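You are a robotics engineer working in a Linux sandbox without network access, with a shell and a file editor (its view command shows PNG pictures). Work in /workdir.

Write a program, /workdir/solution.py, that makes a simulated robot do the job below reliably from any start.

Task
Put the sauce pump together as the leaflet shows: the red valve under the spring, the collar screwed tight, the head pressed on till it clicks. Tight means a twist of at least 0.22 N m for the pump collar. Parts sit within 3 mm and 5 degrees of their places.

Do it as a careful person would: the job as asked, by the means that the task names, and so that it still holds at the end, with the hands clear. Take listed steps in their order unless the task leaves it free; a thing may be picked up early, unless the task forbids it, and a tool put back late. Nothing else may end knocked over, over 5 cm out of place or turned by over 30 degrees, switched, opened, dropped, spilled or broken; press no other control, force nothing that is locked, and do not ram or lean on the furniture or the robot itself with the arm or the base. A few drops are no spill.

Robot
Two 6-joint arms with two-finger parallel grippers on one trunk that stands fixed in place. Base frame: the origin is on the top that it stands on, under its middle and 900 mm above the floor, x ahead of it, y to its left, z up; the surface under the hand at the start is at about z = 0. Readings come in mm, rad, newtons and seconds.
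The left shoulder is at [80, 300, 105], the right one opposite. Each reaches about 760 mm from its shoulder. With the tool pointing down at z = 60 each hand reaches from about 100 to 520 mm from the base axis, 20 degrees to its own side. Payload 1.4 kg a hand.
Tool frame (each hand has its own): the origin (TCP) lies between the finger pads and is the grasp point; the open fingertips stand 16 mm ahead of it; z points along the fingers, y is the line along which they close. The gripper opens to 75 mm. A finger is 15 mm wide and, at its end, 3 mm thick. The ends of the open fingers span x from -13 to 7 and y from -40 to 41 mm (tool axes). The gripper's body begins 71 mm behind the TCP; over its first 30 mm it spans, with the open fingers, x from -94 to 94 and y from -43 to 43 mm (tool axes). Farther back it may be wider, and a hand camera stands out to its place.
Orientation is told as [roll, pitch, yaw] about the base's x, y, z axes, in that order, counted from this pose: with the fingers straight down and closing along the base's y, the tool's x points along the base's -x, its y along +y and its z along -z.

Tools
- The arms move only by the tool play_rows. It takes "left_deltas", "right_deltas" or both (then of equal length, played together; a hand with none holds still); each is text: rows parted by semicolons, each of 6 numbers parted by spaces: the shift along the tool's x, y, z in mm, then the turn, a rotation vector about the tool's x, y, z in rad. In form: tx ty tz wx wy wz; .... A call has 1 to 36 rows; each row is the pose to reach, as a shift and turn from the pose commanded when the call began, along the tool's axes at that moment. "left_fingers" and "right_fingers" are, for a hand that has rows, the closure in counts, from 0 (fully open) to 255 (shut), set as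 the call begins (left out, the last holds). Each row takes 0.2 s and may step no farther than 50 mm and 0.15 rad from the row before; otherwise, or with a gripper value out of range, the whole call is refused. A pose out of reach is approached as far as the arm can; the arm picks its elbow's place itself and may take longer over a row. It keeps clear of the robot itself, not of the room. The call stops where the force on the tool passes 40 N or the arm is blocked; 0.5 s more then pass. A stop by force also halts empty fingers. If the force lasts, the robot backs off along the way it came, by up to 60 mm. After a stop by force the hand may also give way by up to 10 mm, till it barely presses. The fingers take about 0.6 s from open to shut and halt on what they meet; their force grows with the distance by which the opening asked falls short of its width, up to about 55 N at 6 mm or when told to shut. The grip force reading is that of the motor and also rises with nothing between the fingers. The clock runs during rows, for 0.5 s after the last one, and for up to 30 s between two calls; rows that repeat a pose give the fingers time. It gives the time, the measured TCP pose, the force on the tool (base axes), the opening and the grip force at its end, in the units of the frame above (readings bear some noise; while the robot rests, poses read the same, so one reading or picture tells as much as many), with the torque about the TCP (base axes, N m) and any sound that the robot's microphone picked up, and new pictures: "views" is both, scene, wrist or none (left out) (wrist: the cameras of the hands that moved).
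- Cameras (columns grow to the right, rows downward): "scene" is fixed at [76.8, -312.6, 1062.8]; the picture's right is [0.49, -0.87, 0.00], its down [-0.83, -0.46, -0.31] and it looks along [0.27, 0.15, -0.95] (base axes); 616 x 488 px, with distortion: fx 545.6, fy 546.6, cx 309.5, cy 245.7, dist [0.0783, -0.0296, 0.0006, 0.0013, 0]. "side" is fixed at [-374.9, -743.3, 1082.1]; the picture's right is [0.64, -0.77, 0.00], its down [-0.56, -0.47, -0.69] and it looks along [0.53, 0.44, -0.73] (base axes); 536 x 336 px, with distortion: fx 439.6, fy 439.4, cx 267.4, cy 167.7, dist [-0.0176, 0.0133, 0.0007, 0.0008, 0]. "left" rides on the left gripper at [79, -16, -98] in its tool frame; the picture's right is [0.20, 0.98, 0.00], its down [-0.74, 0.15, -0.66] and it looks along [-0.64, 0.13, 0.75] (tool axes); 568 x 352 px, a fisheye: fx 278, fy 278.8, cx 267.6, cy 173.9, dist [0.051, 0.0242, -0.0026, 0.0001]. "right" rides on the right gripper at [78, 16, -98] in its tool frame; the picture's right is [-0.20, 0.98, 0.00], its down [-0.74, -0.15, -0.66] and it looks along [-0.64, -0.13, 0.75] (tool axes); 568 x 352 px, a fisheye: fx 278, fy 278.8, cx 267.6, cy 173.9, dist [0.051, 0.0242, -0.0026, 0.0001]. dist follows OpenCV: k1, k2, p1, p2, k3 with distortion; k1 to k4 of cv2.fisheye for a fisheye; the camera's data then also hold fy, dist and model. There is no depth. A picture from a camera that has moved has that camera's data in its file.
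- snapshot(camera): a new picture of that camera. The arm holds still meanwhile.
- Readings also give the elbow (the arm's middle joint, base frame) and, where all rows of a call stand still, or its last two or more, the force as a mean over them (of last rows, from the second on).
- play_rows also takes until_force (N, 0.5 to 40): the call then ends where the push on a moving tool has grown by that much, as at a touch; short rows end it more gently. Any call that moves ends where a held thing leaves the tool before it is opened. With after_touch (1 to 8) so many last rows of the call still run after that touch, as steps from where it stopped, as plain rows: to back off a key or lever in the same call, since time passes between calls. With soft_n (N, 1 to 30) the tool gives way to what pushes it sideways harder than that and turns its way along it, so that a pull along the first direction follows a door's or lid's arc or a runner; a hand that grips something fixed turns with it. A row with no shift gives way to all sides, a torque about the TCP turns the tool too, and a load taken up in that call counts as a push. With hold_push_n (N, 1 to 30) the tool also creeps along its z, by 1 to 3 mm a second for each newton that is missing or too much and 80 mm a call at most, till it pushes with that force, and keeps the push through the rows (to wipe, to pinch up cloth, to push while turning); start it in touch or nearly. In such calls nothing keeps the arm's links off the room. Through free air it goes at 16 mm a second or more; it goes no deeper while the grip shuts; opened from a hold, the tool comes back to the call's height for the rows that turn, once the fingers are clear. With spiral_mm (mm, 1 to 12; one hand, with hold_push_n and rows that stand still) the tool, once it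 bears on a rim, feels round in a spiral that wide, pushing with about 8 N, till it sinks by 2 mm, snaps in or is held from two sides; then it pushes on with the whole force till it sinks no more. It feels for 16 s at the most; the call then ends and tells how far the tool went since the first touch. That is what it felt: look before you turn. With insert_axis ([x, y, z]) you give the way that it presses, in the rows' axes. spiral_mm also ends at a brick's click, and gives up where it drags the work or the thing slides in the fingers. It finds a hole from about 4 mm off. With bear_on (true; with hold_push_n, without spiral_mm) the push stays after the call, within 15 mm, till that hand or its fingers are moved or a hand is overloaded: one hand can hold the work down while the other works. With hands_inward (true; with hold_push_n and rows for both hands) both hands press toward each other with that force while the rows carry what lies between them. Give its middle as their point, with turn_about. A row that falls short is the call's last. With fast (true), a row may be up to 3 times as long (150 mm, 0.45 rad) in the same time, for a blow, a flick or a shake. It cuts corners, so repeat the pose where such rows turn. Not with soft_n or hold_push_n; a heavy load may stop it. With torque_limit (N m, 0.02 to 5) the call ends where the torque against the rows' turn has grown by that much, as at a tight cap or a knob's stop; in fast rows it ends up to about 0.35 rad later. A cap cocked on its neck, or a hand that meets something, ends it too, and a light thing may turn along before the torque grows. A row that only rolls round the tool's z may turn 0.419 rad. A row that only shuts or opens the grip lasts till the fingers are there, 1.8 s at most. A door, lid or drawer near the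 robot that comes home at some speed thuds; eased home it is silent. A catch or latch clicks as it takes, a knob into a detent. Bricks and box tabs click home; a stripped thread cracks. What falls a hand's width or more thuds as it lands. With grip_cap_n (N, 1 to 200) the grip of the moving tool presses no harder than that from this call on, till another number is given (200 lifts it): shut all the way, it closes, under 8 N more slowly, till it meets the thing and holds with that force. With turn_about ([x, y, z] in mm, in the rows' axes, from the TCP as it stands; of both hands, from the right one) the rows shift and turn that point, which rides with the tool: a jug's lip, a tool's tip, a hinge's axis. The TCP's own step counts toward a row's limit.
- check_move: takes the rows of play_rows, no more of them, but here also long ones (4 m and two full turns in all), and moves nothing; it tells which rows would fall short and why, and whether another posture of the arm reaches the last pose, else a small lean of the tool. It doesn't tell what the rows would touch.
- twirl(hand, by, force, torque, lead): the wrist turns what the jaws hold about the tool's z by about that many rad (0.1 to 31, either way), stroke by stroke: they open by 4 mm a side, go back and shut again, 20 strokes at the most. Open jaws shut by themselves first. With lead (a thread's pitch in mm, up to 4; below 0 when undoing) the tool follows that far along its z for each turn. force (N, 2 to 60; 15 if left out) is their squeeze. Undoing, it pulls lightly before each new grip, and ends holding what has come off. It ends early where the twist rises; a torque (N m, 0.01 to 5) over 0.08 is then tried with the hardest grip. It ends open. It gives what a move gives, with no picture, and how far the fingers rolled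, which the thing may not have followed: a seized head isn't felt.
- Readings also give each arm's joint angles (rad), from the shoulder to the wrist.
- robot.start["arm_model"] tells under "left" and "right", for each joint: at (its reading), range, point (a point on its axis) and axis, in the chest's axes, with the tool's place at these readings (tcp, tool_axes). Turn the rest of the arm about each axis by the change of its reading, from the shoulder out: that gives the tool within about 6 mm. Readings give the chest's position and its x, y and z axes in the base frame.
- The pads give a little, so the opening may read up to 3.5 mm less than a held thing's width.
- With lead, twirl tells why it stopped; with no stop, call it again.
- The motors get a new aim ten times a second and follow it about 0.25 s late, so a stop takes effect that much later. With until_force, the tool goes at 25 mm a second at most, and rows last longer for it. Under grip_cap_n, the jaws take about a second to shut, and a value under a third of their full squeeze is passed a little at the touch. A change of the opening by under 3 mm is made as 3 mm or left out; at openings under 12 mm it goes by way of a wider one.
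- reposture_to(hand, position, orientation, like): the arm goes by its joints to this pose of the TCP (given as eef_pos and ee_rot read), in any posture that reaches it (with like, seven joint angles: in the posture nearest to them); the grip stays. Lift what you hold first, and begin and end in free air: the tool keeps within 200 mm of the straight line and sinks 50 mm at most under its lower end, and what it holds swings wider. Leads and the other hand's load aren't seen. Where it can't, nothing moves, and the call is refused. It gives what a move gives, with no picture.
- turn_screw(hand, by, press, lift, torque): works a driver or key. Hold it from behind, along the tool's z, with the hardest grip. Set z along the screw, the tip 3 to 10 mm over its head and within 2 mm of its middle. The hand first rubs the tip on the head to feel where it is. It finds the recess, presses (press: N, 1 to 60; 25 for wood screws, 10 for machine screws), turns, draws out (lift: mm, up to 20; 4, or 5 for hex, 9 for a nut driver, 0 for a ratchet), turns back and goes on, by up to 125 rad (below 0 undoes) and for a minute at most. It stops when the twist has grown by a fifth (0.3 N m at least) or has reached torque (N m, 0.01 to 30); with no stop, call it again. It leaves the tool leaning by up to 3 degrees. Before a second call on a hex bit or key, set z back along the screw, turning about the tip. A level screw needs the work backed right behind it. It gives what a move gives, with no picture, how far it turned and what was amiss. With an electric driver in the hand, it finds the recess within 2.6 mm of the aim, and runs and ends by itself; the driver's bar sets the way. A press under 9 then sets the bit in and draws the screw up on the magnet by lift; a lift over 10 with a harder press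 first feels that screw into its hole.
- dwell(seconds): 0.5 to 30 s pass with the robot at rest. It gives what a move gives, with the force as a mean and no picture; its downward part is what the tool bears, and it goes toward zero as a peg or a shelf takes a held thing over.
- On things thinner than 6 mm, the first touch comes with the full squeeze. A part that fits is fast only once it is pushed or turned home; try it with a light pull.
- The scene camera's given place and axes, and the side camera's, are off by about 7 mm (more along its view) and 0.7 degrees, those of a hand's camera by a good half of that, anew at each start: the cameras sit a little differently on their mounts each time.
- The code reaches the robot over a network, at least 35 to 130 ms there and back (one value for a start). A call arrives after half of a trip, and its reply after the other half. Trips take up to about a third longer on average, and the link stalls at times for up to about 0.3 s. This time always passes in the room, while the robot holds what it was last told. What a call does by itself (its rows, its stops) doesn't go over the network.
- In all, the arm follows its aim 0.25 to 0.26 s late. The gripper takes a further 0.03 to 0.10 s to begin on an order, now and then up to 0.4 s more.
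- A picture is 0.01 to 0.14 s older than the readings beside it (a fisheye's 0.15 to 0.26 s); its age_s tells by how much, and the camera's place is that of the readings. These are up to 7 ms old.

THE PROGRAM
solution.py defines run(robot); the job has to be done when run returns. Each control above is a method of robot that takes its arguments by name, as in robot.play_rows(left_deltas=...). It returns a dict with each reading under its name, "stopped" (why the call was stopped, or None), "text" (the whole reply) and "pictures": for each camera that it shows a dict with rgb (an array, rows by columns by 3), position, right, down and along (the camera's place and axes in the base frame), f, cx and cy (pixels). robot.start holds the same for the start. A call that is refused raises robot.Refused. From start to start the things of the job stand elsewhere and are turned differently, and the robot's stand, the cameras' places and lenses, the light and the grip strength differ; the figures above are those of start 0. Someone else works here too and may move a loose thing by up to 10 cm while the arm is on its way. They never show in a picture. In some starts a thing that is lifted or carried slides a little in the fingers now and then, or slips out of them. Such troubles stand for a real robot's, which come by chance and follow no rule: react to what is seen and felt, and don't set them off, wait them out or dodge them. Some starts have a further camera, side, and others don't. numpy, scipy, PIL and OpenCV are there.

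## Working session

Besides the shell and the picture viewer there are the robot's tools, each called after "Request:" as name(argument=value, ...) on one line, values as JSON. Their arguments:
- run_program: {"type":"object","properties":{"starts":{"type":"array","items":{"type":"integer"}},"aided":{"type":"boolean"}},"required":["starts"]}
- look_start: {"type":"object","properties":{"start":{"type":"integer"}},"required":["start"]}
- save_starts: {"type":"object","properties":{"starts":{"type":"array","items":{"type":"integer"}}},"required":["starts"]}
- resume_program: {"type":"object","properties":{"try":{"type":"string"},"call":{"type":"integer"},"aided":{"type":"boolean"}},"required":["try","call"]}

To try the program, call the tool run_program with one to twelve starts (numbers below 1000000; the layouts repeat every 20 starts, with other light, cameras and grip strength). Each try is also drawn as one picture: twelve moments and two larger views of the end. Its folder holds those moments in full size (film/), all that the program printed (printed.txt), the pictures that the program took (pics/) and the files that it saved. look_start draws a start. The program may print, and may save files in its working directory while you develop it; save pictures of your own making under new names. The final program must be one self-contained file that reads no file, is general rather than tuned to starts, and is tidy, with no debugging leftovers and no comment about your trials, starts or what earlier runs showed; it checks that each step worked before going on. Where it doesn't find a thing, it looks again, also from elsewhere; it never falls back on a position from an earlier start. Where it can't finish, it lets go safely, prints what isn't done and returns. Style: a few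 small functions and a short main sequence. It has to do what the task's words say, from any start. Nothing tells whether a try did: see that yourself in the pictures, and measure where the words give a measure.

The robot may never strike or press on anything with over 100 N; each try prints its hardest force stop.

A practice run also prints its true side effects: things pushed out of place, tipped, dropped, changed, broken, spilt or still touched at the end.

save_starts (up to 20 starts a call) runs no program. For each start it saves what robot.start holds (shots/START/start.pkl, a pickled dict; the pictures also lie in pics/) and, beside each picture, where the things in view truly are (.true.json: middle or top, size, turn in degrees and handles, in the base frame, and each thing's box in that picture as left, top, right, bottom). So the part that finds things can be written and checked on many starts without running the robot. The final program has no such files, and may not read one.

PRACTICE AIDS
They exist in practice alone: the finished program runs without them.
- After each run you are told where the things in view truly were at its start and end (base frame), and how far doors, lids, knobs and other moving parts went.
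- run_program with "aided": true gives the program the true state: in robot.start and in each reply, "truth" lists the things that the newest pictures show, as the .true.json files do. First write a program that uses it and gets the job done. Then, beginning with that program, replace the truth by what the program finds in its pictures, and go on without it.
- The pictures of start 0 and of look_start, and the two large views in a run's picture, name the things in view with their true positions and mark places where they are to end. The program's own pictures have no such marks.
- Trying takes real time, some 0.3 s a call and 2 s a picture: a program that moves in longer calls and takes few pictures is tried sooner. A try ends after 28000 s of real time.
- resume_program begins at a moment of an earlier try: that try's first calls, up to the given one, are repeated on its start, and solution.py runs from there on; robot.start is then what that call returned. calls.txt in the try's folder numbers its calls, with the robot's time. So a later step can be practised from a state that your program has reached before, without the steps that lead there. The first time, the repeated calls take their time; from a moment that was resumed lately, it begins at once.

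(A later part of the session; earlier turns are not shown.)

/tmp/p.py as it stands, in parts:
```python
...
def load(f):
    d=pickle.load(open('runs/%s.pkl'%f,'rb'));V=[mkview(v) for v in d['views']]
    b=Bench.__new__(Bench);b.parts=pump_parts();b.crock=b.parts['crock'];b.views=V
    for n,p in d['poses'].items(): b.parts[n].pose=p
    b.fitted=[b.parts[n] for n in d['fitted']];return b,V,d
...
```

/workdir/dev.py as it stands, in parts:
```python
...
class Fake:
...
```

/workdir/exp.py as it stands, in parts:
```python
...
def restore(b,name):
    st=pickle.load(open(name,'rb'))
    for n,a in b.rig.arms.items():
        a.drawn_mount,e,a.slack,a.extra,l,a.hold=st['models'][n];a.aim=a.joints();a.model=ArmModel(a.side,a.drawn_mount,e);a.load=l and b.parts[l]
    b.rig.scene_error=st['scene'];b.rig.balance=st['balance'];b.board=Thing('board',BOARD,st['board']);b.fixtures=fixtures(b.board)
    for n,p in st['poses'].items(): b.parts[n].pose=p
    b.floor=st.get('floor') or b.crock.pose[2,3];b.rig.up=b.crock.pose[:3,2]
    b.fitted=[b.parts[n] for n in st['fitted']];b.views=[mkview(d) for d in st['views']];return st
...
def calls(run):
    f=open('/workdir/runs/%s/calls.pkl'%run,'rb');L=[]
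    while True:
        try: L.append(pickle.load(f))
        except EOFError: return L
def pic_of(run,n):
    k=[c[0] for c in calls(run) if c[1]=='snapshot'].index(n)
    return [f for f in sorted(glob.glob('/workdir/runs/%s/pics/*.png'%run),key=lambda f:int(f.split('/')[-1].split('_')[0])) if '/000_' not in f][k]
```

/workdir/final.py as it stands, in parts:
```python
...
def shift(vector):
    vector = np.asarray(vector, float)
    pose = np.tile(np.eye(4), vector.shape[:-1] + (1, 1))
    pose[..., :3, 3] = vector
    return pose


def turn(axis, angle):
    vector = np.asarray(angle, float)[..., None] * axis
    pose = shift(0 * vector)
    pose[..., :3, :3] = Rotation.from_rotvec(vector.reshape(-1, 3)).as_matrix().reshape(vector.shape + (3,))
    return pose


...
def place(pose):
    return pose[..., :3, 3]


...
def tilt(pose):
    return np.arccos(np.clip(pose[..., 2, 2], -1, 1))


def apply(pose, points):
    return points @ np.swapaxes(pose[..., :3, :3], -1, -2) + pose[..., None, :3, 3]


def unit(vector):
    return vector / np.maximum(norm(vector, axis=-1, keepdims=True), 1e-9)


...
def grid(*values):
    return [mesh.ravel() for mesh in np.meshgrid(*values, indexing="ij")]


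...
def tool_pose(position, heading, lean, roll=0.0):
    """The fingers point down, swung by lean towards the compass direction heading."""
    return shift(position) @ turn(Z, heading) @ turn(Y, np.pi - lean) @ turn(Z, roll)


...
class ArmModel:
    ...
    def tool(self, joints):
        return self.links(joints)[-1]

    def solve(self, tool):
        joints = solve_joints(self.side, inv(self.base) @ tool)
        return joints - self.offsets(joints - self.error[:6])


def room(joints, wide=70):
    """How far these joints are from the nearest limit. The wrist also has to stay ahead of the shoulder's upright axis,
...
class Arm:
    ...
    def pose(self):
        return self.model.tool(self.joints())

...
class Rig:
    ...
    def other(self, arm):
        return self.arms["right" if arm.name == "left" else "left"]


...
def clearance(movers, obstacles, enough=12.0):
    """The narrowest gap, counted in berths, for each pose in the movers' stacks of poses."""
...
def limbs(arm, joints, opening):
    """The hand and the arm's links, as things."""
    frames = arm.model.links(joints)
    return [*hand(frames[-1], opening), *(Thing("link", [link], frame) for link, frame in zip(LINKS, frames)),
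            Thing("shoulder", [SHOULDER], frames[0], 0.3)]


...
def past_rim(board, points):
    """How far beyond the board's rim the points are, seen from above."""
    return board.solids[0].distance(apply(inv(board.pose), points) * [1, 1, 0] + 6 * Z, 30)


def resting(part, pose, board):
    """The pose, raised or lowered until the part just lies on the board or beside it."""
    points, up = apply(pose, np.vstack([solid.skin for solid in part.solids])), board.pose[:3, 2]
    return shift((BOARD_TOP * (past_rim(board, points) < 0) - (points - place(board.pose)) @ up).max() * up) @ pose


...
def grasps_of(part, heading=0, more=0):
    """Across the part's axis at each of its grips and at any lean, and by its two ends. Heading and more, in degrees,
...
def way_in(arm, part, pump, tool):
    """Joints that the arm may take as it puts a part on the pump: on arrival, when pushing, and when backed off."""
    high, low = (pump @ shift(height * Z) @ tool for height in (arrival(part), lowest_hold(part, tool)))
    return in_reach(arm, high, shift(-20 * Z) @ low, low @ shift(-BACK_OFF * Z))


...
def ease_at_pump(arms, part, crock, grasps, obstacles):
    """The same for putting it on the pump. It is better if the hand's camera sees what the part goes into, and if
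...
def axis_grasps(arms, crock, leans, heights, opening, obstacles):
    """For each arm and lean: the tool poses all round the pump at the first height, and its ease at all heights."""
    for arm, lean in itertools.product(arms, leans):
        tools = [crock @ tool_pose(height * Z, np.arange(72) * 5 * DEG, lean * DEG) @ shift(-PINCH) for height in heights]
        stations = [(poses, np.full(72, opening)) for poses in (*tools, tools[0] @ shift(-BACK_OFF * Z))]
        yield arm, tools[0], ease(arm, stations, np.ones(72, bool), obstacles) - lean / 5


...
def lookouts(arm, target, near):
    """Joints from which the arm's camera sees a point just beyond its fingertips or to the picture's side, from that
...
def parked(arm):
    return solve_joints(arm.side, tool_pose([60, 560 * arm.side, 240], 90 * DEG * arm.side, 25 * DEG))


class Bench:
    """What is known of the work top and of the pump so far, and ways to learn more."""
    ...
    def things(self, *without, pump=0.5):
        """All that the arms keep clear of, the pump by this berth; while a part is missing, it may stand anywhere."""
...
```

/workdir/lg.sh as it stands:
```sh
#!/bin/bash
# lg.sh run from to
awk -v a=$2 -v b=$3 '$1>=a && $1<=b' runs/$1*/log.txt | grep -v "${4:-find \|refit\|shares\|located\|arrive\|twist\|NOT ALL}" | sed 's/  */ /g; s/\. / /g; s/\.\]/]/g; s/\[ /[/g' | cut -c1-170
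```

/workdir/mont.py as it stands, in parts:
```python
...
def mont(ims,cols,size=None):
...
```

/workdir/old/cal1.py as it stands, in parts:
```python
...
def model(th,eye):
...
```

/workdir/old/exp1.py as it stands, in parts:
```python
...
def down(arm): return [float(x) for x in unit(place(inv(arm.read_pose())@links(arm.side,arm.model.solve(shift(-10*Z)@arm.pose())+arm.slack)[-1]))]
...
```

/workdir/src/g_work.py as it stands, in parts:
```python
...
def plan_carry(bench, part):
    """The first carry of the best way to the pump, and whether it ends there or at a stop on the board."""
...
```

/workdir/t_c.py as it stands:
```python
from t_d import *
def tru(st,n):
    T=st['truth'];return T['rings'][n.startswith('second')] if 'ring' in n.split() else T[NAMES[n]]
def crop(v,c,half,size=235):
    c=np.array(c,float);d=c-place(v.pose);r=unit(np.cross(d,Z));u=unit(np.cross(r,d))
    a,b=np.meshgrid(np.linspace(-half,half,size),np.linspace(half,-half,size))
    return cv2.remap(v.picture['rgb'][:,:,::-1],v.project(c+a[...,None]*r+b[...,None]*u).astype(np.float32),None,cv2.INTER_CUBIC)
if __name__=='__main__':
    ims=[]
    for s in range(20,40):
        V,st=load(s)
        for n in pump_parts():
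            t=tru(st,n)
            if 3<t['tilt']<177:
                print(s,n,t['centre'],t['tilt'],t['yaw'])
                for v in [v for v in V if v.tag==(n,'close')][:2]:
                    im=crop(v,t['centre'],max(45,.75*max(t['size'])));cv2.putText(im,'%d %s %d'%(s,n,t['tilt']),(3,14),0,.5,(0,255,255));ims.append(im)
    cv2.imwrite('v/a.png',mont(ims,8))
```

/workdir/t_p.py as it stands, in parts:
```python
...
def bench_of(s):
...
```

```bash
cd /workdir; ./lg.sh 049_start232 70 900 | grep -v "wiggle" | cut -c1-165 | head -100
```

```text
 72 closed 34.80 36.00
 78 watch d221 down 10 off-y 71
 80 sight crock 0.34/0.56 at [0.2 4 13.8] t1.4 y0.0 dp [-0 -0.1 0.3] dt [1.5 -1 0.8] TRUE [-13 0 111] t12 dy1 
 84 sight crock 0.34/0.56 at [-2.1 -2.8 5.2] t0.7 y-0.4 dp [0.2 -1.5 0.7] dt [2.1 0.4 0.8] TRUE [-14 -5 103] t11 dy0 
 87 sight crock 0.36/0.58 at [-0.7 -0.2 4 ] t0.9 y-0.1 dp [0.2 -0.8 0.5] dt [0.5 -0.4 0.6] TRUE [-13 -2 102] t11 dy1 
 96 lower f7 left 4.1 maxF 8 [-0.5 3.7 -3.2] off [-0.8 -5.5]
 103 lower f7 left 3.4 maxF 8 [-2 2.7 -2.7] off [0.2 -0.4]
 110 lower f7 left 3.8 maxF 8 [-1.4 1.6 -2.3] off [-0.9 -3.2]
 112 sight crock 0.32/0.48 at [2 -14.4 -2.2] t2.4 y0.9 dp [0.1 -0.9 0.5] dt [-0.9 1 0.2] TRUE [-12 -14 97] t11 dy0 L [-12 -14 97] t11 dy0
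 112 ENTER False
 117 sight crock 0.33/0.49 at [-1.1 3.2 2.9] t0.2 y-1.0 dp [-0 -0.7 0.8] dt [-0.7 -1.3 0.2] TRUE [-14 3 101] t12 dy-3 
 120 sight crock 0.34/0.52 at [-0.4 -0.3 6.4] t0.6 y-0.8 dp [-0.2 0 0.2] dt [0.3 -0.7 0.3] TRUE [-14 -1 104] t12 dy-3 
 128 lower f7 left 5.5 maxF 8 [-2.3 3 -1.6] off [0.2 -7 ]
 134 lower f7 left 7.1 maxF 8 [-0.8 2.1 -2.5] off [3.3 -1.4]
 142 lower f7 left 6.8 maxF 8 [-1.1 1.6 -0.4] off [3.4 -3.8]
 144 sight crock 0.28/0.48 0.29/0.48 at [14.2 -16.3 0.1] t1.5 y-1.6 dp [-0.2 -0.1 -0.3] dt [0.8 0.2 0.6] TRUE [0 -17 102] t13 dy-2 L [0 -17 102] t13 dy-2
 144 ENTER False
 149 sight crock 0.32/0.52 at [3.4 -1.2 8.5] t0.8 y2.4 dp [0 -0.2 1.2] dt [-1.1 0.3 -0.2] TRUE [-11 -1 107] t12 dy2 
 153 sight crock 0.35/0.54 at [-0.7 1.5 3.2] t0.5 y0.7 dp [-0 -0.1 0.1] dt [0.6 -0.4 0.2] TRUE [-14 2 102] t12 dy0 
 156 sight crock 0.31/0.53 at [0.4 -0.3 5.8] t0.3 y0.8 dp [0.2 0 0.2] dt [0 -0.2 0 ] TRUE [-13 0 104] t12 dy0 
 166 lower f7 left 4.4 maxF 8 [-2.3 4.8 0.4] off [-0.7 -5.5]
 171 lower f7 left 4.3 maxF 8 [-2.4 4.6 -0.9] off [-1.3 -0.5]
 179 lower f7 left 4.7 maxF 8 [-1.2 1.7 -0.3] off [-3.5 -3.9]
 181 sight crock 0.32/0.43 at [1.6 -15.5 -1.8] t2.2 y0.7 dp [-0.1 0.2 -0.2] dt [-4.3 1.4 -0.6] TRUE [-13 -14 98] t12 dy-1 L [-13 -14 98] t12 dy-1
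 181 ENTER False
 186 sight crock 0.31/0.51 at [-2.2 2.2 5.7] t0.6 y-1.6 dp [-0.1 -0.1 0.8] dt [2.5 -1.1 0.3] TRUE [-16 3 104] t12 dy-3 
 189 sight crock 0.32/0.51 at [-1.3 0.9 5.3] t0.3 y-1.7 dp [0.2 -0.2 -0 ] dt [0.3 -0.9 0 ] TRUE [-14 1 103] t12 dy-3 
 192 sight crock 0.34/0.50 at [1.4 1.8 4.7] t0.4 y-1.8 dp [0 -0.1 0.1] dt [-0.2 -0.1 -0.2] TRUE [-12 2 103] t12 dy-3 
 195 sight crock 0.32/0.52 at [-0.1 1 5.4] t0.4 y-1.7 dp [-0.1 0.1 0 ] dt [0.3 0 0.1] TRUE [-14 1 103] t12 dy-3 
 202 lower f7 left 5.5 maxF 7 [-0.3 1.2 -0.7] off [-1.8 -4.5]
 209 lower f7 left 7.6 maxF 8 [0.4 1.7 -1.5] off [1.3 -0.3]
 217 lower f7 left 5.7 maxF 8 [0.1 -0.5 0.4] off [-2.7 -4.3]
 219 sight crock 0.29/0.43 0.29/0.43 at [5.8 -14.8 -0.5] t2.1 y-0.8 dp [-0.2 -0.3 -0.2] dt [-0 1.3 -0 ] TRUE [-8 -14 100] t13 dy-2 L [-8 -14 100] t13 dy-2
 219 ENTER False
 224 sight crock 0.32/0.54 at [-0.5 2.5 5.7] t0.3 y1.6 dp [-0.2 0.4 0.8] dt [-0.3 -1.2 -0 ] TRUE [-15 2 104] t12 dy1 
 227 sight crock 0.31/0.52 at [-0.5 2.1 4.7] t0.5 y1.5 dp [-0.1 0.3 0.2] dt [-0.1 -0.7 0.1] TRUE [-15 1 102] t12 dy1 
 230 sight crock 0.32/0.53 at [-1.1 0.8 5.4] t0.4 y1.3 dp [-0.3 0.5 -0 ] dt [0.8 -0.1 0.2] TRUE [-16 -1 103] t12 dy0 
 238 lower f7 left 4.7 maxF 8 [-0.5 -2.1 0.3] off [1.9 -5.3]
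 248 lower f7 left 3.2 maxF 7 [-0.6 2.5 -2.1] off [-1.1 -7.7]
 256 lower f7 left 4.2 maxF 9 [-0.9 -0.6 -0.8] off [-0.7 -5.1]
 258 sight crock 0.30/0.45 0.30/0.44 at [2 -24.6 -2.3] t3.5 y1.1 dp [-0.5 0.1 -0.4] dt [-0.5 1.9 0.1] TRUE [-13 -25 97] t11 dy-2 L [-13 -25 97] t11 dy-2
 258 ENTER False
 263 sight crock 0.33/0.52 at [-0.4 3.3 2.8] t0.4 y-1.0 dp [-0.2 0 0.8] dt [-0.2 -0.5 -0.3] TRUE [-14 2 101] t12 dy-4 
 266 sight crock 0.30/0.52 at [1.6 -1.8 7 ] t0.5 y-0.9 dp [0.3 -0.5 0.6] dt [0.5 0.2 -0.1] TRUE [-13 -3 105] t12 dy-4 
 269 sight crock 0.34/0.52 at [0.4 0 3.8] t0.2 y-1.2 dp [-0.2 -0.3 -0.5] dt [0.1 -0.6 -0.1] TRUE [-14 -1 102] t12 dy-4 
 275 lower f7 left 6.9 maxF 8 [-0.5 3.3 -2.5] off [-0.1 -3.2]
 283 lower f7 left 6.4 maxF 7 [0.3 0.4 -0.4] off [1.1 -4.4]
 290 lower f7 left 7.5 maxF 9 [-0.8 2.3 -2.6] off [2.8 -1.9]
 292 sight crock 0.28/0.46 0.28/0.44 at [12.6 -12.4 0.8] t1.3 y-0.5 dp [0 0.4 -0.5] dt [0.2 -0.2 0.3] TRUE [-2 -14 102] t13 dy-3 L [-2 -14 102] t13 dy-3
 292 ENTER False
 297 sight crock 0.33/0.57 at [3 0.2 8.6] t1.0 y1.6 dp [-0.5 -0 1 ] dt [-1 0.3 -0.3] TRUE [-12 -1 107] t12 dy0 
 301 sight crock 0.30/0.52 at [-0.6 3.3 3.1] t1.2 y0.6 dp [0.2 -0 0.3] dt [-0.6 -0.7 -0 ] TRUE [-15 2 100] t12 dy-1 
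 304 sight crock 0.32/0.54 at [0.1 1.9 4.8] t0.3 y1.2 dp [-0.5 0.3 -0.3] dt [-0.8 -0.5 0 ] TRUE [-15 -1 102] t13 dy-1 
 312 lower f7 left 6.6 maxF 10 [-0.2 3.5 -2.7] off [-0.6 -6.5]
 320 lower f7 left 6.0 maxF 7 [-1.2 1.9 -1.1] off [1.1 -7.9]
 327 lower f7 left 5.9 maxF 8 [-1.6 2.7 -2.6] off [-1.1 -4.2]
 329 sight crock 0.33/0.39 at [4.3 -25.9 -2 ] t2.0 y0.8 dp [0.2 0.1 -1.8] dt [2.3 0.8 0.6] TRUE [-11 -28 99] t11 dy-1 L [-11 -28 99] t11 dy-1
 329 ENTER False
 334 sight crock 0.30/0.54 at [-0.7 1.9 5.4] t0.2 y-2.9 dp [-0.5 1 0.5] dt [-0.5 -0.8 -0.2] TRUE [-16 -2 105] t12 dy-2 
 338 sight crock 0.34/0.53 at [-0.1 0.3 3.7] t0.4 y-1.2 dp [-0.4 0.7 0.4] dt [-0.7 0.8 -0.3] TRUE [-15 -3 104] t12 dy0 
 341 sight crock 0.33/0.51 at [0.2 -0.3 5.5] t0.2 y-1.9 dp [-0.4 0.7 0 ] dt [0.1 0.1 -0.1] TRUE [-15 -5 106] t12 dy0 
 350 lower f7 left 3.6 maxF 9 [-1.7 2.9 -2.3] off [0.9 -8 ]
 358 lower f7 left 3.6 maxF 8 [-0.8 1.3 -0.6] off [-1.2 -3.6]
 365 lower f7 left 3.9 maxF 8 [-0.9 2.2 -2.8] off [0.3 -2.3]
 367 sight crock 0.30/0.46 at [4.6 -19.4 -2.3] t1.9 y-0.5 dp [-0 0.4 -0.1] dt [0.7 0 0.3] TRUE [-10 -23 99] t12 dy1 L [-10 -23 99] t12 dy1
 367 ENTER False
 368 TROUBLE the lid does not go in
 368 FREE_HANDS
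 373 SET_DOWN
 383 lower f5 left 4.2 maxF 7 [-2.8 2 2.3] off [1.6 -3 ]
 386 SURVEY
 415 BRING
 415 plan lid True left score 11.80 lean 35 h 23 end t10 [275 106 27] t1 y161 err [-1.4 1.8 2 ] T t0 y-19
 415 cannot watch
 415 plan lid True left score 8.28 lean 55 h 23 end t10 [275 106 27] t1 y161 err [-1.4 1.8 2 ] T t0 y-19
 415 cannot watch
 415 plan lid True left score 7.69 lean 55 h 23 end t10 [275 106 27] t1 y161 err [-1.4 1.8 2 ] T t0 y-19
 419 approach left lid 0.46 [5.6 -1.7 0.7]
 422 closed 35.70 36.00
 429 watch d221 down 11 off-y 84
 431 sight crock 0.37/0.32 at [2.7 3 18.6] t0.4 y0.6 dp [-0.1 1.3 0.6] dt [1.2 -0.4 0 ] TRUE [-14 3 120] t12 dy1 
 435 sight crock 0.41/0.35 at [-1.4 1.2 4.4] t0.2 y-1.1 dp [-0 1.4 0.1] dt [1.7 -0.1 0.2] TRUE [-15 1 105] t12 dy1 
 438 sight crock 0.40/0.35 at [0.9 -0.9 6.2] t0.3 y-1.0 dp [0 0.9 0.1] dt [0 0.2 -0 ] TRUE [-13 -2 107] t11 dy1 
 441 sight crock 0.41/0.35 at [-0.1 0.8 5.3] t0.1 y-2.0 dp [-0.2 0.6 0.6] dt [-0.5 -0.2 -0.1] TRUE [-14 -2 106] t11 dy1 
 446 lower f7 left -0.3 maxF 6 [-0.8 2 1.1] off [-0.3 0.7]
 448 sight crock 0.14/0.27 0.18/0.27 at [0.2 0.4 -6.4] t0.8 y-1.1 dp [0 0 0] dt [0.5 -1.3 -0 ] TRUE [-12 -4 96] t11 dy-1 L [-12 -4 96] t11 dy-1
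 448 ENTER True
 455 lower f8 left 12.3 maxF 12 [0.1 -0.3 1.9] off [-1.4 -4.1]
 459 watch d220 down 26 off-y 73
 461 INSPECT 0.16/0.42 0.25/0.42 [-0 0.6 94.1] t1.7 y-1.3 TRUE [-11 -6 96] t11 dy0 L [-11 -6 96] t11 dy0 crock 68] t10 y87 err [1.3 2.2 8 ] T t10 y87
 461 MOUNT barrel cpu 125 t 778 mem 253
 461 BRING
 461 plan barrel True left score 11.26 lean 55 h 95 end t10 [322 -33 61] t0 y90 err [0.9 0.5 1.4] T t0 y81
 461 cannot watch
 461 plan barrel True left score 7.39 lean 55 h 68 end t10 [322 -33 61] t0 y90 err [0.9 0.5 1.4] T t0 y81
 461 cannot watch
 461 plan barrel True left score 4.66 lean 55 h 95 end t10 [322 -33 61] t0 y90 err [0.9 0.5 1.4] T t0 y81
 461 cannot watch
 461 plan barrel True left score -4.90 lean 55 h 95 end t10 [322 -33 61] t0 y90 err [0.9 0.5 1.4] T t0 y81
 461 cannot watch
```

```bash
cd /workdir; cat > v.py <<'E'
from exp import *
run='049_start232'
ims=[cv2.imread(pic_of(run,n)) for n in (86,87,111,112)]
cv2.imwrite('/tmp/a.png',mont(ims,2))
for c in calls(run):
    if 87<=c[0]<=97 and c[1]=='play_rows': r=c[3];print(c[0],np.round(r['left_eef_pos'],1),np.round(r['left_ee_rot'],3),r['left_ft_force'],r['left_torque'],r['right_ft_force'],np.round(r['left_joint angles'],2))
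E
python v.py; ./lg.sh 049_start232 461 900 | grep "plan\|SET_D" | cut -c1-60 | uniq -c | tail -22
```

```text
88 [ 179.2 -201.3  145.1] [ 0.36 -1.   -1.68] [-0.1, 0.5, -0.2] [0.1, 0.0, -0.02] [0.3, 0.9, -0.2] [ 1.39  0.25  0.    1.79  0.06  1.69 -0.16]
89 [ 179.5 -202.5  144.4] [ 0.36 -1.01 -1.68] [-0.3, -0.2, 0.7] [-0.04, 0.06, -0.03] [-0.3, 0.7, 0.5] [ 1.39  0.25  0.    1.79  0.05  1.68 -0.16]
90 [ 179.5 -202.3  143.9] [ 0.36 -1.01 -1.68] [-0.4, 0.0, 0.5] [-0.06, 0.11, -0.02] [0.1, 1.0, 0.7] [ 1.39  0.26  0.    1.79  0.05  1.68 -0.16]
91 [ 179.7 -203.   142.8] [ 0.36 -1.01 -1.68] [-1.9, 2.5, 4.0] [0.03, 0.03, 0.06] [-0.1, -0.2, -0.6] [ 1.39  0.26  0.    1.79  0.05  1.68 -0.15]
92 [ 179.2 -203.8  141.8] [ 0.36 -1.01 -1.68] [-2.5, 2.7, 6.0] [-0.2, -0.02, 0.07] [0.3, 0.0, -0.2] [ 1.39  0.26  0.    1.8   0.04  1.68 -0.15]
93 [ 179.5 -204.5  141.2] [ 0.36 -1.02 -1.67] [-2.0, 2.6, 6.7] [-0.26, -0.02, 0.04] [0.0, 1.1, -0.7] [ 1.39  0.26  0.    1.8   0.03  1.68 -0.15]
94 [ 179.1 -204.3  140.4] [ 0.36 -1.02 -1.67] [-2.6, 3.3, 7.8] [-0.32, 0.2, -0.08] [-0.4, 0.3, 0.2] [ 1.39  0.26  0.    1.81  0.02  1.68 -0.15]
95 [ 179.3 -205.7  142.4] [ 0.35 -1.03 -1.67] [-1.2, 2.5, -2.6] [0.02, 0.0, 0.03] [-0.1, 0.4, 0.9] [ 1.39  0.26  0.    1.81  0.01  1.68 -0.15]
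96 [ 179.3 -206.2  142.8] [ 0.35 -1.03 -1.67] [-0.5, 3.7, -3.2] [0.0, 0.04, 0.05] [-0.2, 0.4, -0.6] [ 1.38  0.26  0.    1.81  0.01  1.67 -0.15]
97 [ 178.7 -208.2  143.8] [ 0.35 -1.04 -1.67] [-0.4, 0.8, -3.0] [-0.04, 0.04, 0.02] [0.1, 0.2, 0.5] [ 1.38  0.26  0.    1.8   0.    1.67 -0.14]
      1  493 plan barrel False left score -33.82 lean 25 h 95 end t0
      1  503 SET_DOWN
      1  523 plan barrel False left score -33.82 lean 25 h 95 end t0
      1  534 SET_DOWN
      1  553 plan barrel False left score -33.81 lean 25 h 95 end t0
      1  563 SET_DOWN
      1  583 plan barrel False left score -33.82 lean 25 h 95 end t0
      1  594 SET_DOWN
      1  614 plan barrel False left score -33.82 lean 25 h 95 end t0
      1  625 SET_DOWN
      1  645 plan barrel False left score -33.82 lean 25 h 95 end t0
      1  655 SET_DOWN
      1  675 plan barrel False left score -33.81 lean 25 h 95 end t0
      1  686 SET_DOWN
      1  708 plan barrel False left score -33.82 lean 25 h 95 end t0
      1  719 SET_DOWN
      1  740 plan barrel False left score -33.82 lean 25 h 95 end t0
      1  751 SET_DOWN
      1  772 plan barrel False left score -33.82 lean 25 h 95 end t0
      1  782 SET_DOWN
      1  802 plan barrel False left score -33.82 lean 25 h 95 end t0
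      1  813 SET_DOWN
```

View /tmp/a.png

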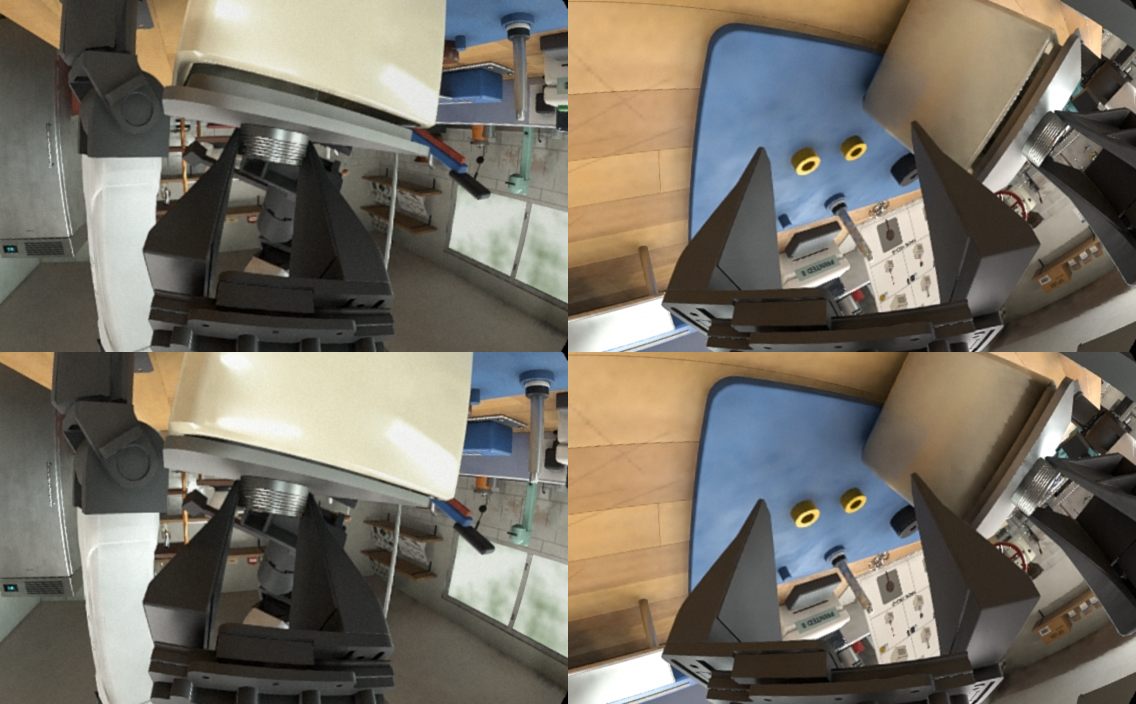

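```bash
cd /workdir; cat > v.py <<'E'
from exp import *
from t_col import Fake
run='049_start232'
b=Bench(Fake(pickle.load(open('shots/12/start.pkl','rb'))))
for a in b.arms: a.read_joints=parked(a)
st=restore(b,'runs/%s/b0461_barrel.pkl'%run);arm,o=b.arms;part=b.parts['barrel']
g=grasps_of(part);E=ease_at_pump(b.arms,part,b.crock.pose,g,b.things(part))+g.merits
J,aside=lookouts(o,place(b.crock.pose@shift(130*Z)),NEAR);L=limbs(o,J,75)
stat=np.array([clearance([m],b.things(pump=1.0),60.) for m in L]);names=[m.name for m in L]
print(len(J),'static>25',(stat.min(0)>25).sum(),{n+str(i):int((s>25).sum()) for i,(n,s) in enumerate(zip(names,stat))})
print('headings ok',np.sort(J[stat.min(0)>25][:,0]/DEG).round()[::12],'all',np.sort(J[:,0]/DEG).round()[::24])
for k in range(30):
  for h in np.argsort(-E[0][:,k])[:4]:
    if E[0][h,k]>-10:
        way=way_in(arm,part,b.crock.pose,g.tools[h,k]);P=[p for q in way for p in limbs(arm,q,40)]
        D=np.array([[clearance([m],[p],60.) for p in P] for m in L]);d=D.min((0,1));ok=stat.min(0)>25
        j=np.argmax(np.where(ok,d,-9));j2=np.argmax(np.where(stat[:-1].min(0)>25,d,-9));i,pp=np.unravel_index(D[:,:,j].argmin(),D.shape[:2])
        print('lean',k*10-145,'head',h*15,'ease %.0f'%E[0][h,k],'gap %.0f'%d[j],names[i]+str(i),P[pp].name,pp//8,(J[j]/DEG).round(),'| no shoulder %.0f'%d[j2])
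E
time python v.py
```

```text
263 static>25 252 {'finger0': 256, 'finger1': 261, 'palm2': 261, 'body3': 257, 'link4': 263, 'link5': 262, 'link6': 260, 'shoulder7': 263}
headings ok [-41. -16.  -8.  -3.   1.   4.   8.  13.  17.  23.  34.  39.  43.  46.  49.  51.  54.  57.  62.  70.  85.] all [-107.  -11.   -1.    5.   15.   28.   41.   46.   53.   59.   72.]
lean -65 head 45 ease -0 gap 27 palm2 body 0 [-27. -44. 109.  83.  56. -90.] | no shoulder 27
lean 55 head 270 ease 4 gap 24 link5 palm 0 [ -1. -16. 108.  80.  65. -70.] | no shoulder 24
lean 55 head 255 ease 3 gap 24 finger0 palm 1 [-16. -24. 116.  78.  55. -71.] | no shoulder 24
lean 55 head 285 ease 1 gap 29 finger0 palm 1 [ -2. -21. 109.  81.  78. -47.] | no shoulder 29
lean 65 head 270 ease 4 gap 33 palm2 palm 1 [ -6. -25. 112.  82.  79. -40.] | no shoulder 33
lean 65 head 255 ease 3 gap 29 finger0 palm 1 [-16. -24. 116.  78.  55. -71.] | no shoulder 29
lean 65 head 240 ease 3 gap 27 finger0 palm 1 [-16. -24. 116.  78.  55. -71.] | no shoulder 27
lean 75 head 270 ease 3 gap 40 finger0 finger 0 [-22. -30. 120.  77.  56. -64.] | no shoulder 40
lean 75 head 255 ease 3 gap 35 finger0 finger 0 [ -6. -25. 112.  82.  79. -40.] | no shoulder 35
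lean 75 head 240 ease 2 gap 28 palm2 palm 1 [-22. -30. 120.  77.  56. -64.] | no shoulder 28
lean 75 head 285 ease 1 gap 44 palm2 finger 0 [-16. -24. 116.  78.  55. -71.] | no shoulder 44
lean 85 head 270 ease 2 gap 47 palm2 finger 0 [-27. -44. 109.  83.  56. -90.] | no shoulder 47
lean 85 head 285 ease 1 gap 50 palm2 finger 0 [-27. -44. 109.  83.  56. -90.] | no shoulder 50
lean 85 head 255 ease -0 gap 43 palm2 finger 0 [-27. -44. 109.  83.  56. -90.] | no shoulder 43
lean 85 head 240 ease -1 gap 38 palm2 finger 0 [-27. -44. 109.  83.  56. -90.] | no shoulder 38
real	0m15.362s
user	0m15.100s
sys	0m0.125s
```

```bash
cd /workdir; cat > v.py <<'E'
from exp import *
from t_col import Fake
run='049_start232'
b=Bench(Fake(pickle.load(open('shots/12/start.pkl','rb'))))
for a in b.arms: a.read_joints=parked(a)
st=restore(b,'runs/%s/b0461_barrel.pkl'%run);arm,o=b.arms;part=b.parts['barrel']
g=grasps_of(part);E=ease_at_pump(b.arms,part,b.crock.pose,g,b.things(part))+g.merits
T=place(b.crock.pose@shift(130*Z))
aside,heading,lean,roll,far=grid([0,-.7,.75],np.arange(0,360,12)*DEG,np.arange(5,110,10)*DEG,np.arange(-180,180,30)*DEG,[0,30,60,100,150])
seen=apply(o.model.mount,(190+far[:,None])*unit(np.outer(aside,X)+[0,-.24,1]))
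J=o.model.solve(tool_pose(T,heading,lean,roll)@shift(-seen));ok=room(J)>.08;print(ok.sum())
ok[ok]=clearance(limbs(o,J[ok],75),b.things(pump=1.),26.)>25;print(ok.sum())
J=J[ok];I=np.c_[aside,heading/DEG,lean/DEG,roll/DEG,far][ok];eye=place(o.model.tool(J)@o.model.mount)-T;down=np.arcsin(unit(eye)[:,2])/DEG
for k,h in((18,18),(19,18),(19,17),(20,18),(20,17)):
    way=way_in(arm,part,b.crock.pose,g.tools[h,k]);P=[p for q in way for p in limbs(arm,q,40)]
    d=clearance(limbs(o,J,75),P,80.);y=(b.crock.pose@g.tools[h,k])[:3,1];off=np.arccos(abs(unit(eye[:,:2])@unit(y[:2])))/DEG
    print('lean',k*10-145,'head',h*15,'ease %.0f'%E[0][h,k],len(way),(d>33).sum())
    for j in np.argsort(-d)[:3]: print('   gap %.0f down %.0f off %.0f'%(d[j],down[j],off[j]),I[j].round(1),(J[j]/DEG).round())
    for j in np.argsort(np.where(d>33,off+abs(down-30),999))[:2]: print('   best gap %.0f down %.0f off %.0f'%(d[j],down[j],off[j]),I[j].round(1),(J[j]/DEG).round())
E
time python v.py
```

```text
697
483
lean 35 head 270 ease -inf 2 0
   gap 20 down 35 off 61 [  0.8  60.   25.  -30.   30. ] [  4. -18. 100.  83.  68. -82.]
   gap 16 down 40 off 54 [  0.8  60.   15.  -30.    0. ] [ 18. -14. 102.  81.  79. -69.]
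   gap 14 down 26 off 71 [ 0.8 72.  25.   0.   0. ] [ -1. -16. 108.  80.  65. -70.]
   best gap -15 down 35 off 27 [ -0.7   0.   15.  -30.    0. ] [ 70. -11. 102.  83. 103.  41.]
   best gap -14 down 40 off 52 [-0.7  0.  15.   0.   0. ] [ 54. -10.  98.  83. 101.  55.]
lean 45 head 270 ease -inf 2 0
   gap 28 down 23 off 74 [  0.8  24.   45.  -30.   30. ] [-36. -46. 119.  81.  51. -80.]
   gap 25 down 23 off 86 [  0.8  36.   45.  -30.   30. ] [-31. -39. 116.  81.  48. -87.]
   gap 25 down 29 off 66 [  0.8  12.   35.  -30.   30. ] [-19. -46. 115.  79.  72. -55.]
   best gap -19 down 35 off 27 [ -0.7   0.   15.  -30.    0. ] [ 70. -11. 102.  83. 103.  41.]
   best gap -21 down 40 off 52 [-0.7  0.  15.   0.   0. ] [ 54. -10.  98.  83. 101.  55.]
lean 45 head 255 ease -inf 2 0
   gap 23 down 26 off 56 [ 0.8 72.  25.   0.   0. ] [ -1. -16. 108.  80.  65. -70.]
   gap 21 down 26 off 44 [ 0.8 84.  25.   0.   0. ] [  4. -11. 104.  82.  64. -77.]
   gap 21 down 23 off 89 [  0.8  24.   45.  -30.   30. ] [-36. -46. 119.  81.  51. -80.]
   best gap -20 down 35 off 12 [ -0.7   0.   15.  -30.    0. ] [ 70. -11. 102.  83. 103.  41.]
   best gap -20 down 40 off 37 [-0.7  0.  15.   0.   0. ] [ 54. -10.  98.  83. 101.  55.]
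lean 55 head 270 ease 4 3 0
   gap 27 down 29 off 90 [  0.8  36.   35.  -30.   30. ] [-15. -34. 111.  79.  62. -74.]
   gap 26 down 29 off 78 [  0.8  24.   35.  -30.   30. ] [-18. -40. 114.  79.  66. -65.]
   gap 25 down 29 off 66 [  0.8  12.   35.  -30.   30. ] [-19. -46. 115.  79.  72. -55.]
   best gap -15 down 35 off 27 [ -0.7   0.   15.  -30.    0. ] [ 70. -11. 102.  83. 103.  41.]
   best gap -17 down 40 off 52 [-0.7  0.  15.   0.   0. ] [ 54. -10.  98.  83. 101.  55.]
lean 55 head 255 ease 3 3 0
   gap 24 down 18 off 70 [ 0.8 60.  35.   0.   0. ] [-16. -24. 116.  78.  55. -71.]
   gap 23 down 26 off 68 [ 0.8 60.  25.   0.   0. ] [ -6. -21. 111.  79.  66. -62.]
   gap 22 down 23 off 67 [  0.8  48.   45.  -30.   30. ] [-25. -32. 113.  82.  46. -95.]
   best gap -14 down 35 off 12 [ -0.7   0.   15.  -30.    0. ] [ 70. -11. 102.  83. 103.  41.]
   best gap -18 down 40 off 37 [-0.7  0.  15.   0.   0. ] [ 54. -10.  98.  83. 101.  55.]
real	0m2.789s
user	0m2.449s
sys	0m0.188s
```

```bash
cd /workdir; cat > v.py <<'E'
from t_p import *
def go(d):
    b,_=bench_of(32);arm,o=b.arms
    b.crock.pose=shift([*d,0])@b.crock.pose;print(d,place(b.crock.pose).round(),'rim %.0f'%past_rim(b.board,place(b.crock.pose)[None])[0],flush=True)
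    J,aside=lookouts(o,place(b.crock.pose@shift(130*Z)),NEAR)
    out=[]
    for p in list(b.parts.values())[1:]:
        t0=time.process_time();txt='';[a.mishaps.clear() for a in b.arms]
        try:
            for k in range(3):
                c,ok=plan_carry(b,p);txt+='%s%.0f/%.0f%s'%(c.arm.name[0],c.score,np.arccos(-c.tool[2,2])/DEG,'' if ok else '>%.0f>'%(tilt(c.end)/DEG))
                if ok:
                    w=b.rig.other(c.arm);J,_=lookouts(w,place(b.crock.pose@shift(p.mouth*Z)),NEAR);J=J[clearance(limbs(w,J,75),b.things(p,pump=1.),26.)>25]
                    g=clearance(limbs(w,J,75),[x for q in way_in(c.arm,p,c.end,c.tool) for x in limbs(c.arm,q,40)],60.);txt+=' gap%.0f(%d)'%(g.max(),(g>33).sum());break
                p.pose=c.end if tilt(c.end)>1 else resting(p,shift(place(c.end))@turn(Z,yaw(c.end)),b.board)
        except Trouble as e: txt+='FAIL'
        out.append('%s %s'%(p.name[:3],txt));p.pose=b.crock.pose@shift(p.seat*Z);b.fitted.append(p)
        if p.name=='collar':
            O=list(axis_grasps(b.arms,b.crock.pose,(15,22,30),[127],58,b.things(p)));out.append('screw %s'%[int((s>-50).sum()) for _,_,s in O])
    print(d,'; '.join(out),flush=True)
Pool(2).map(go,[(0,0),(0,44),(0,90),(0,140)],1)
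E
timeout 570 python v.py
```

```text
(0, 0) [ 197. -204.   16.] rim 5
(0, 44) [ 197. -160.   16.] rim 6
(0, 44) lid l17/25 gap44(14); bar l13/35 gap60(9); val l15/25 gap45(5); spr r21/65>90>l12/55 gap60(25); plu l15/45 gap60(14); col l16/45 gap32(0); screw [0, 12, 0, 0, 7, 0]; fir l14/45 gap34(2); sec r14/25 gap60(259); hea r14/35 gap60(335)
(0, 90) [ 197. -114.   16.] rim 6
(0, 90) lid l17/25 gap60(53); bar r15/25 gap60(345); val l15/25 gap60(27); spr r21/75>90>l11/55 gap60(75); plu r17/25 gap60(343); col l16/45 gap60(11); screw [0, 14, 0, 0, 26, 0]; fir r15/25 gap60(284); sec r17/25 gap60(291); hea r15/35 gap60(380)
(0, 140) [197. -64.  16.] rim 6
(0, 140) lid r17/25 gap60(329); bar r15/25 gap60(312); val l15/25 gap60(75); spr r20/65>90>l12/55 gap60(176); plu r18/35 gap60(372); col r16/45 gap60(404); screw [0, 16, 0, 0, 26, 0]; fir r15/25 gap60(263); sec r17/25 gap60(271); hea r16/35 gap60(386)
(0, 0) lid l16/35 gap34(1); bar l12/45 gap34(1); val l14/35 gap25(0); spr l20/65>90>l12/55 gap44(2); plu l15/45 gap32(0); col l16/45 gap-5(0); screw [0, 0, 0, 0, 0, 0]; fir l13/45 gap-5(0); sec r37/15>0>l16/45 gap-5(0); hea r35/45>0>l16/45 gap-5(0)
```

```bash
cd /workdir && ls && wc -l src/*.py
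```

```text
__pycache__
build.py
dev.py
ed.py
exp.py
final.py
fit0.py
lg.sh
lib0.py
mont.py
old
p1.py
pics
plot.py
runs
shots
solution.py
src
start0
summ.py
t_a.py
t_ap.py
t_att.py
t_bg.py
t_c.py
t_c2.py
t_c3.py
t_cal.py
t_cal2.py
t_cap.py
t_cmd.py
t_cmd2.py
t_coil.py
t_col.py
t_col2.py
t_col3.py
t_corp.py
t_cr.py
t_d.py
t_diag.py
t_diag2.py
t_dim.py
t_dr2.py
t_dr3.py
t_dr4.py
t_dr5.py
t_drift.py
t_e.py
t_e2.py
t_f.py
t_fix.py
t_fix2.py
t_fix3.py
t_free.py
t_h.py
t_j.py
t_k.py
t_l.py
t_lab.py
t_lab2.py
t_lid.py
t_m.py
t_p.py
t_plan.py
t_prof.py
t_q.py
t_r.py
t_reg.py
t_s.py
t_show.py
t_sp.py
t_sp2.py
t_v.py
t_w.py
t_x.py
t_x2.py
t_x3.py
t_x4.py
t_x5.py
t_x6.py
t_x7.py
t_x8.py
t_z.py
tbl.py
tbl.txt
v
v.py
   498 src/a_core.py
   256 src/b_shapes.py
   294 src/c_see.py
   107 src/d_calib.py
   210 src/e_plan.py
   255 src/f_job.py
   442 src/g_work.py
    23 src/h_main.py
  2085 total
```

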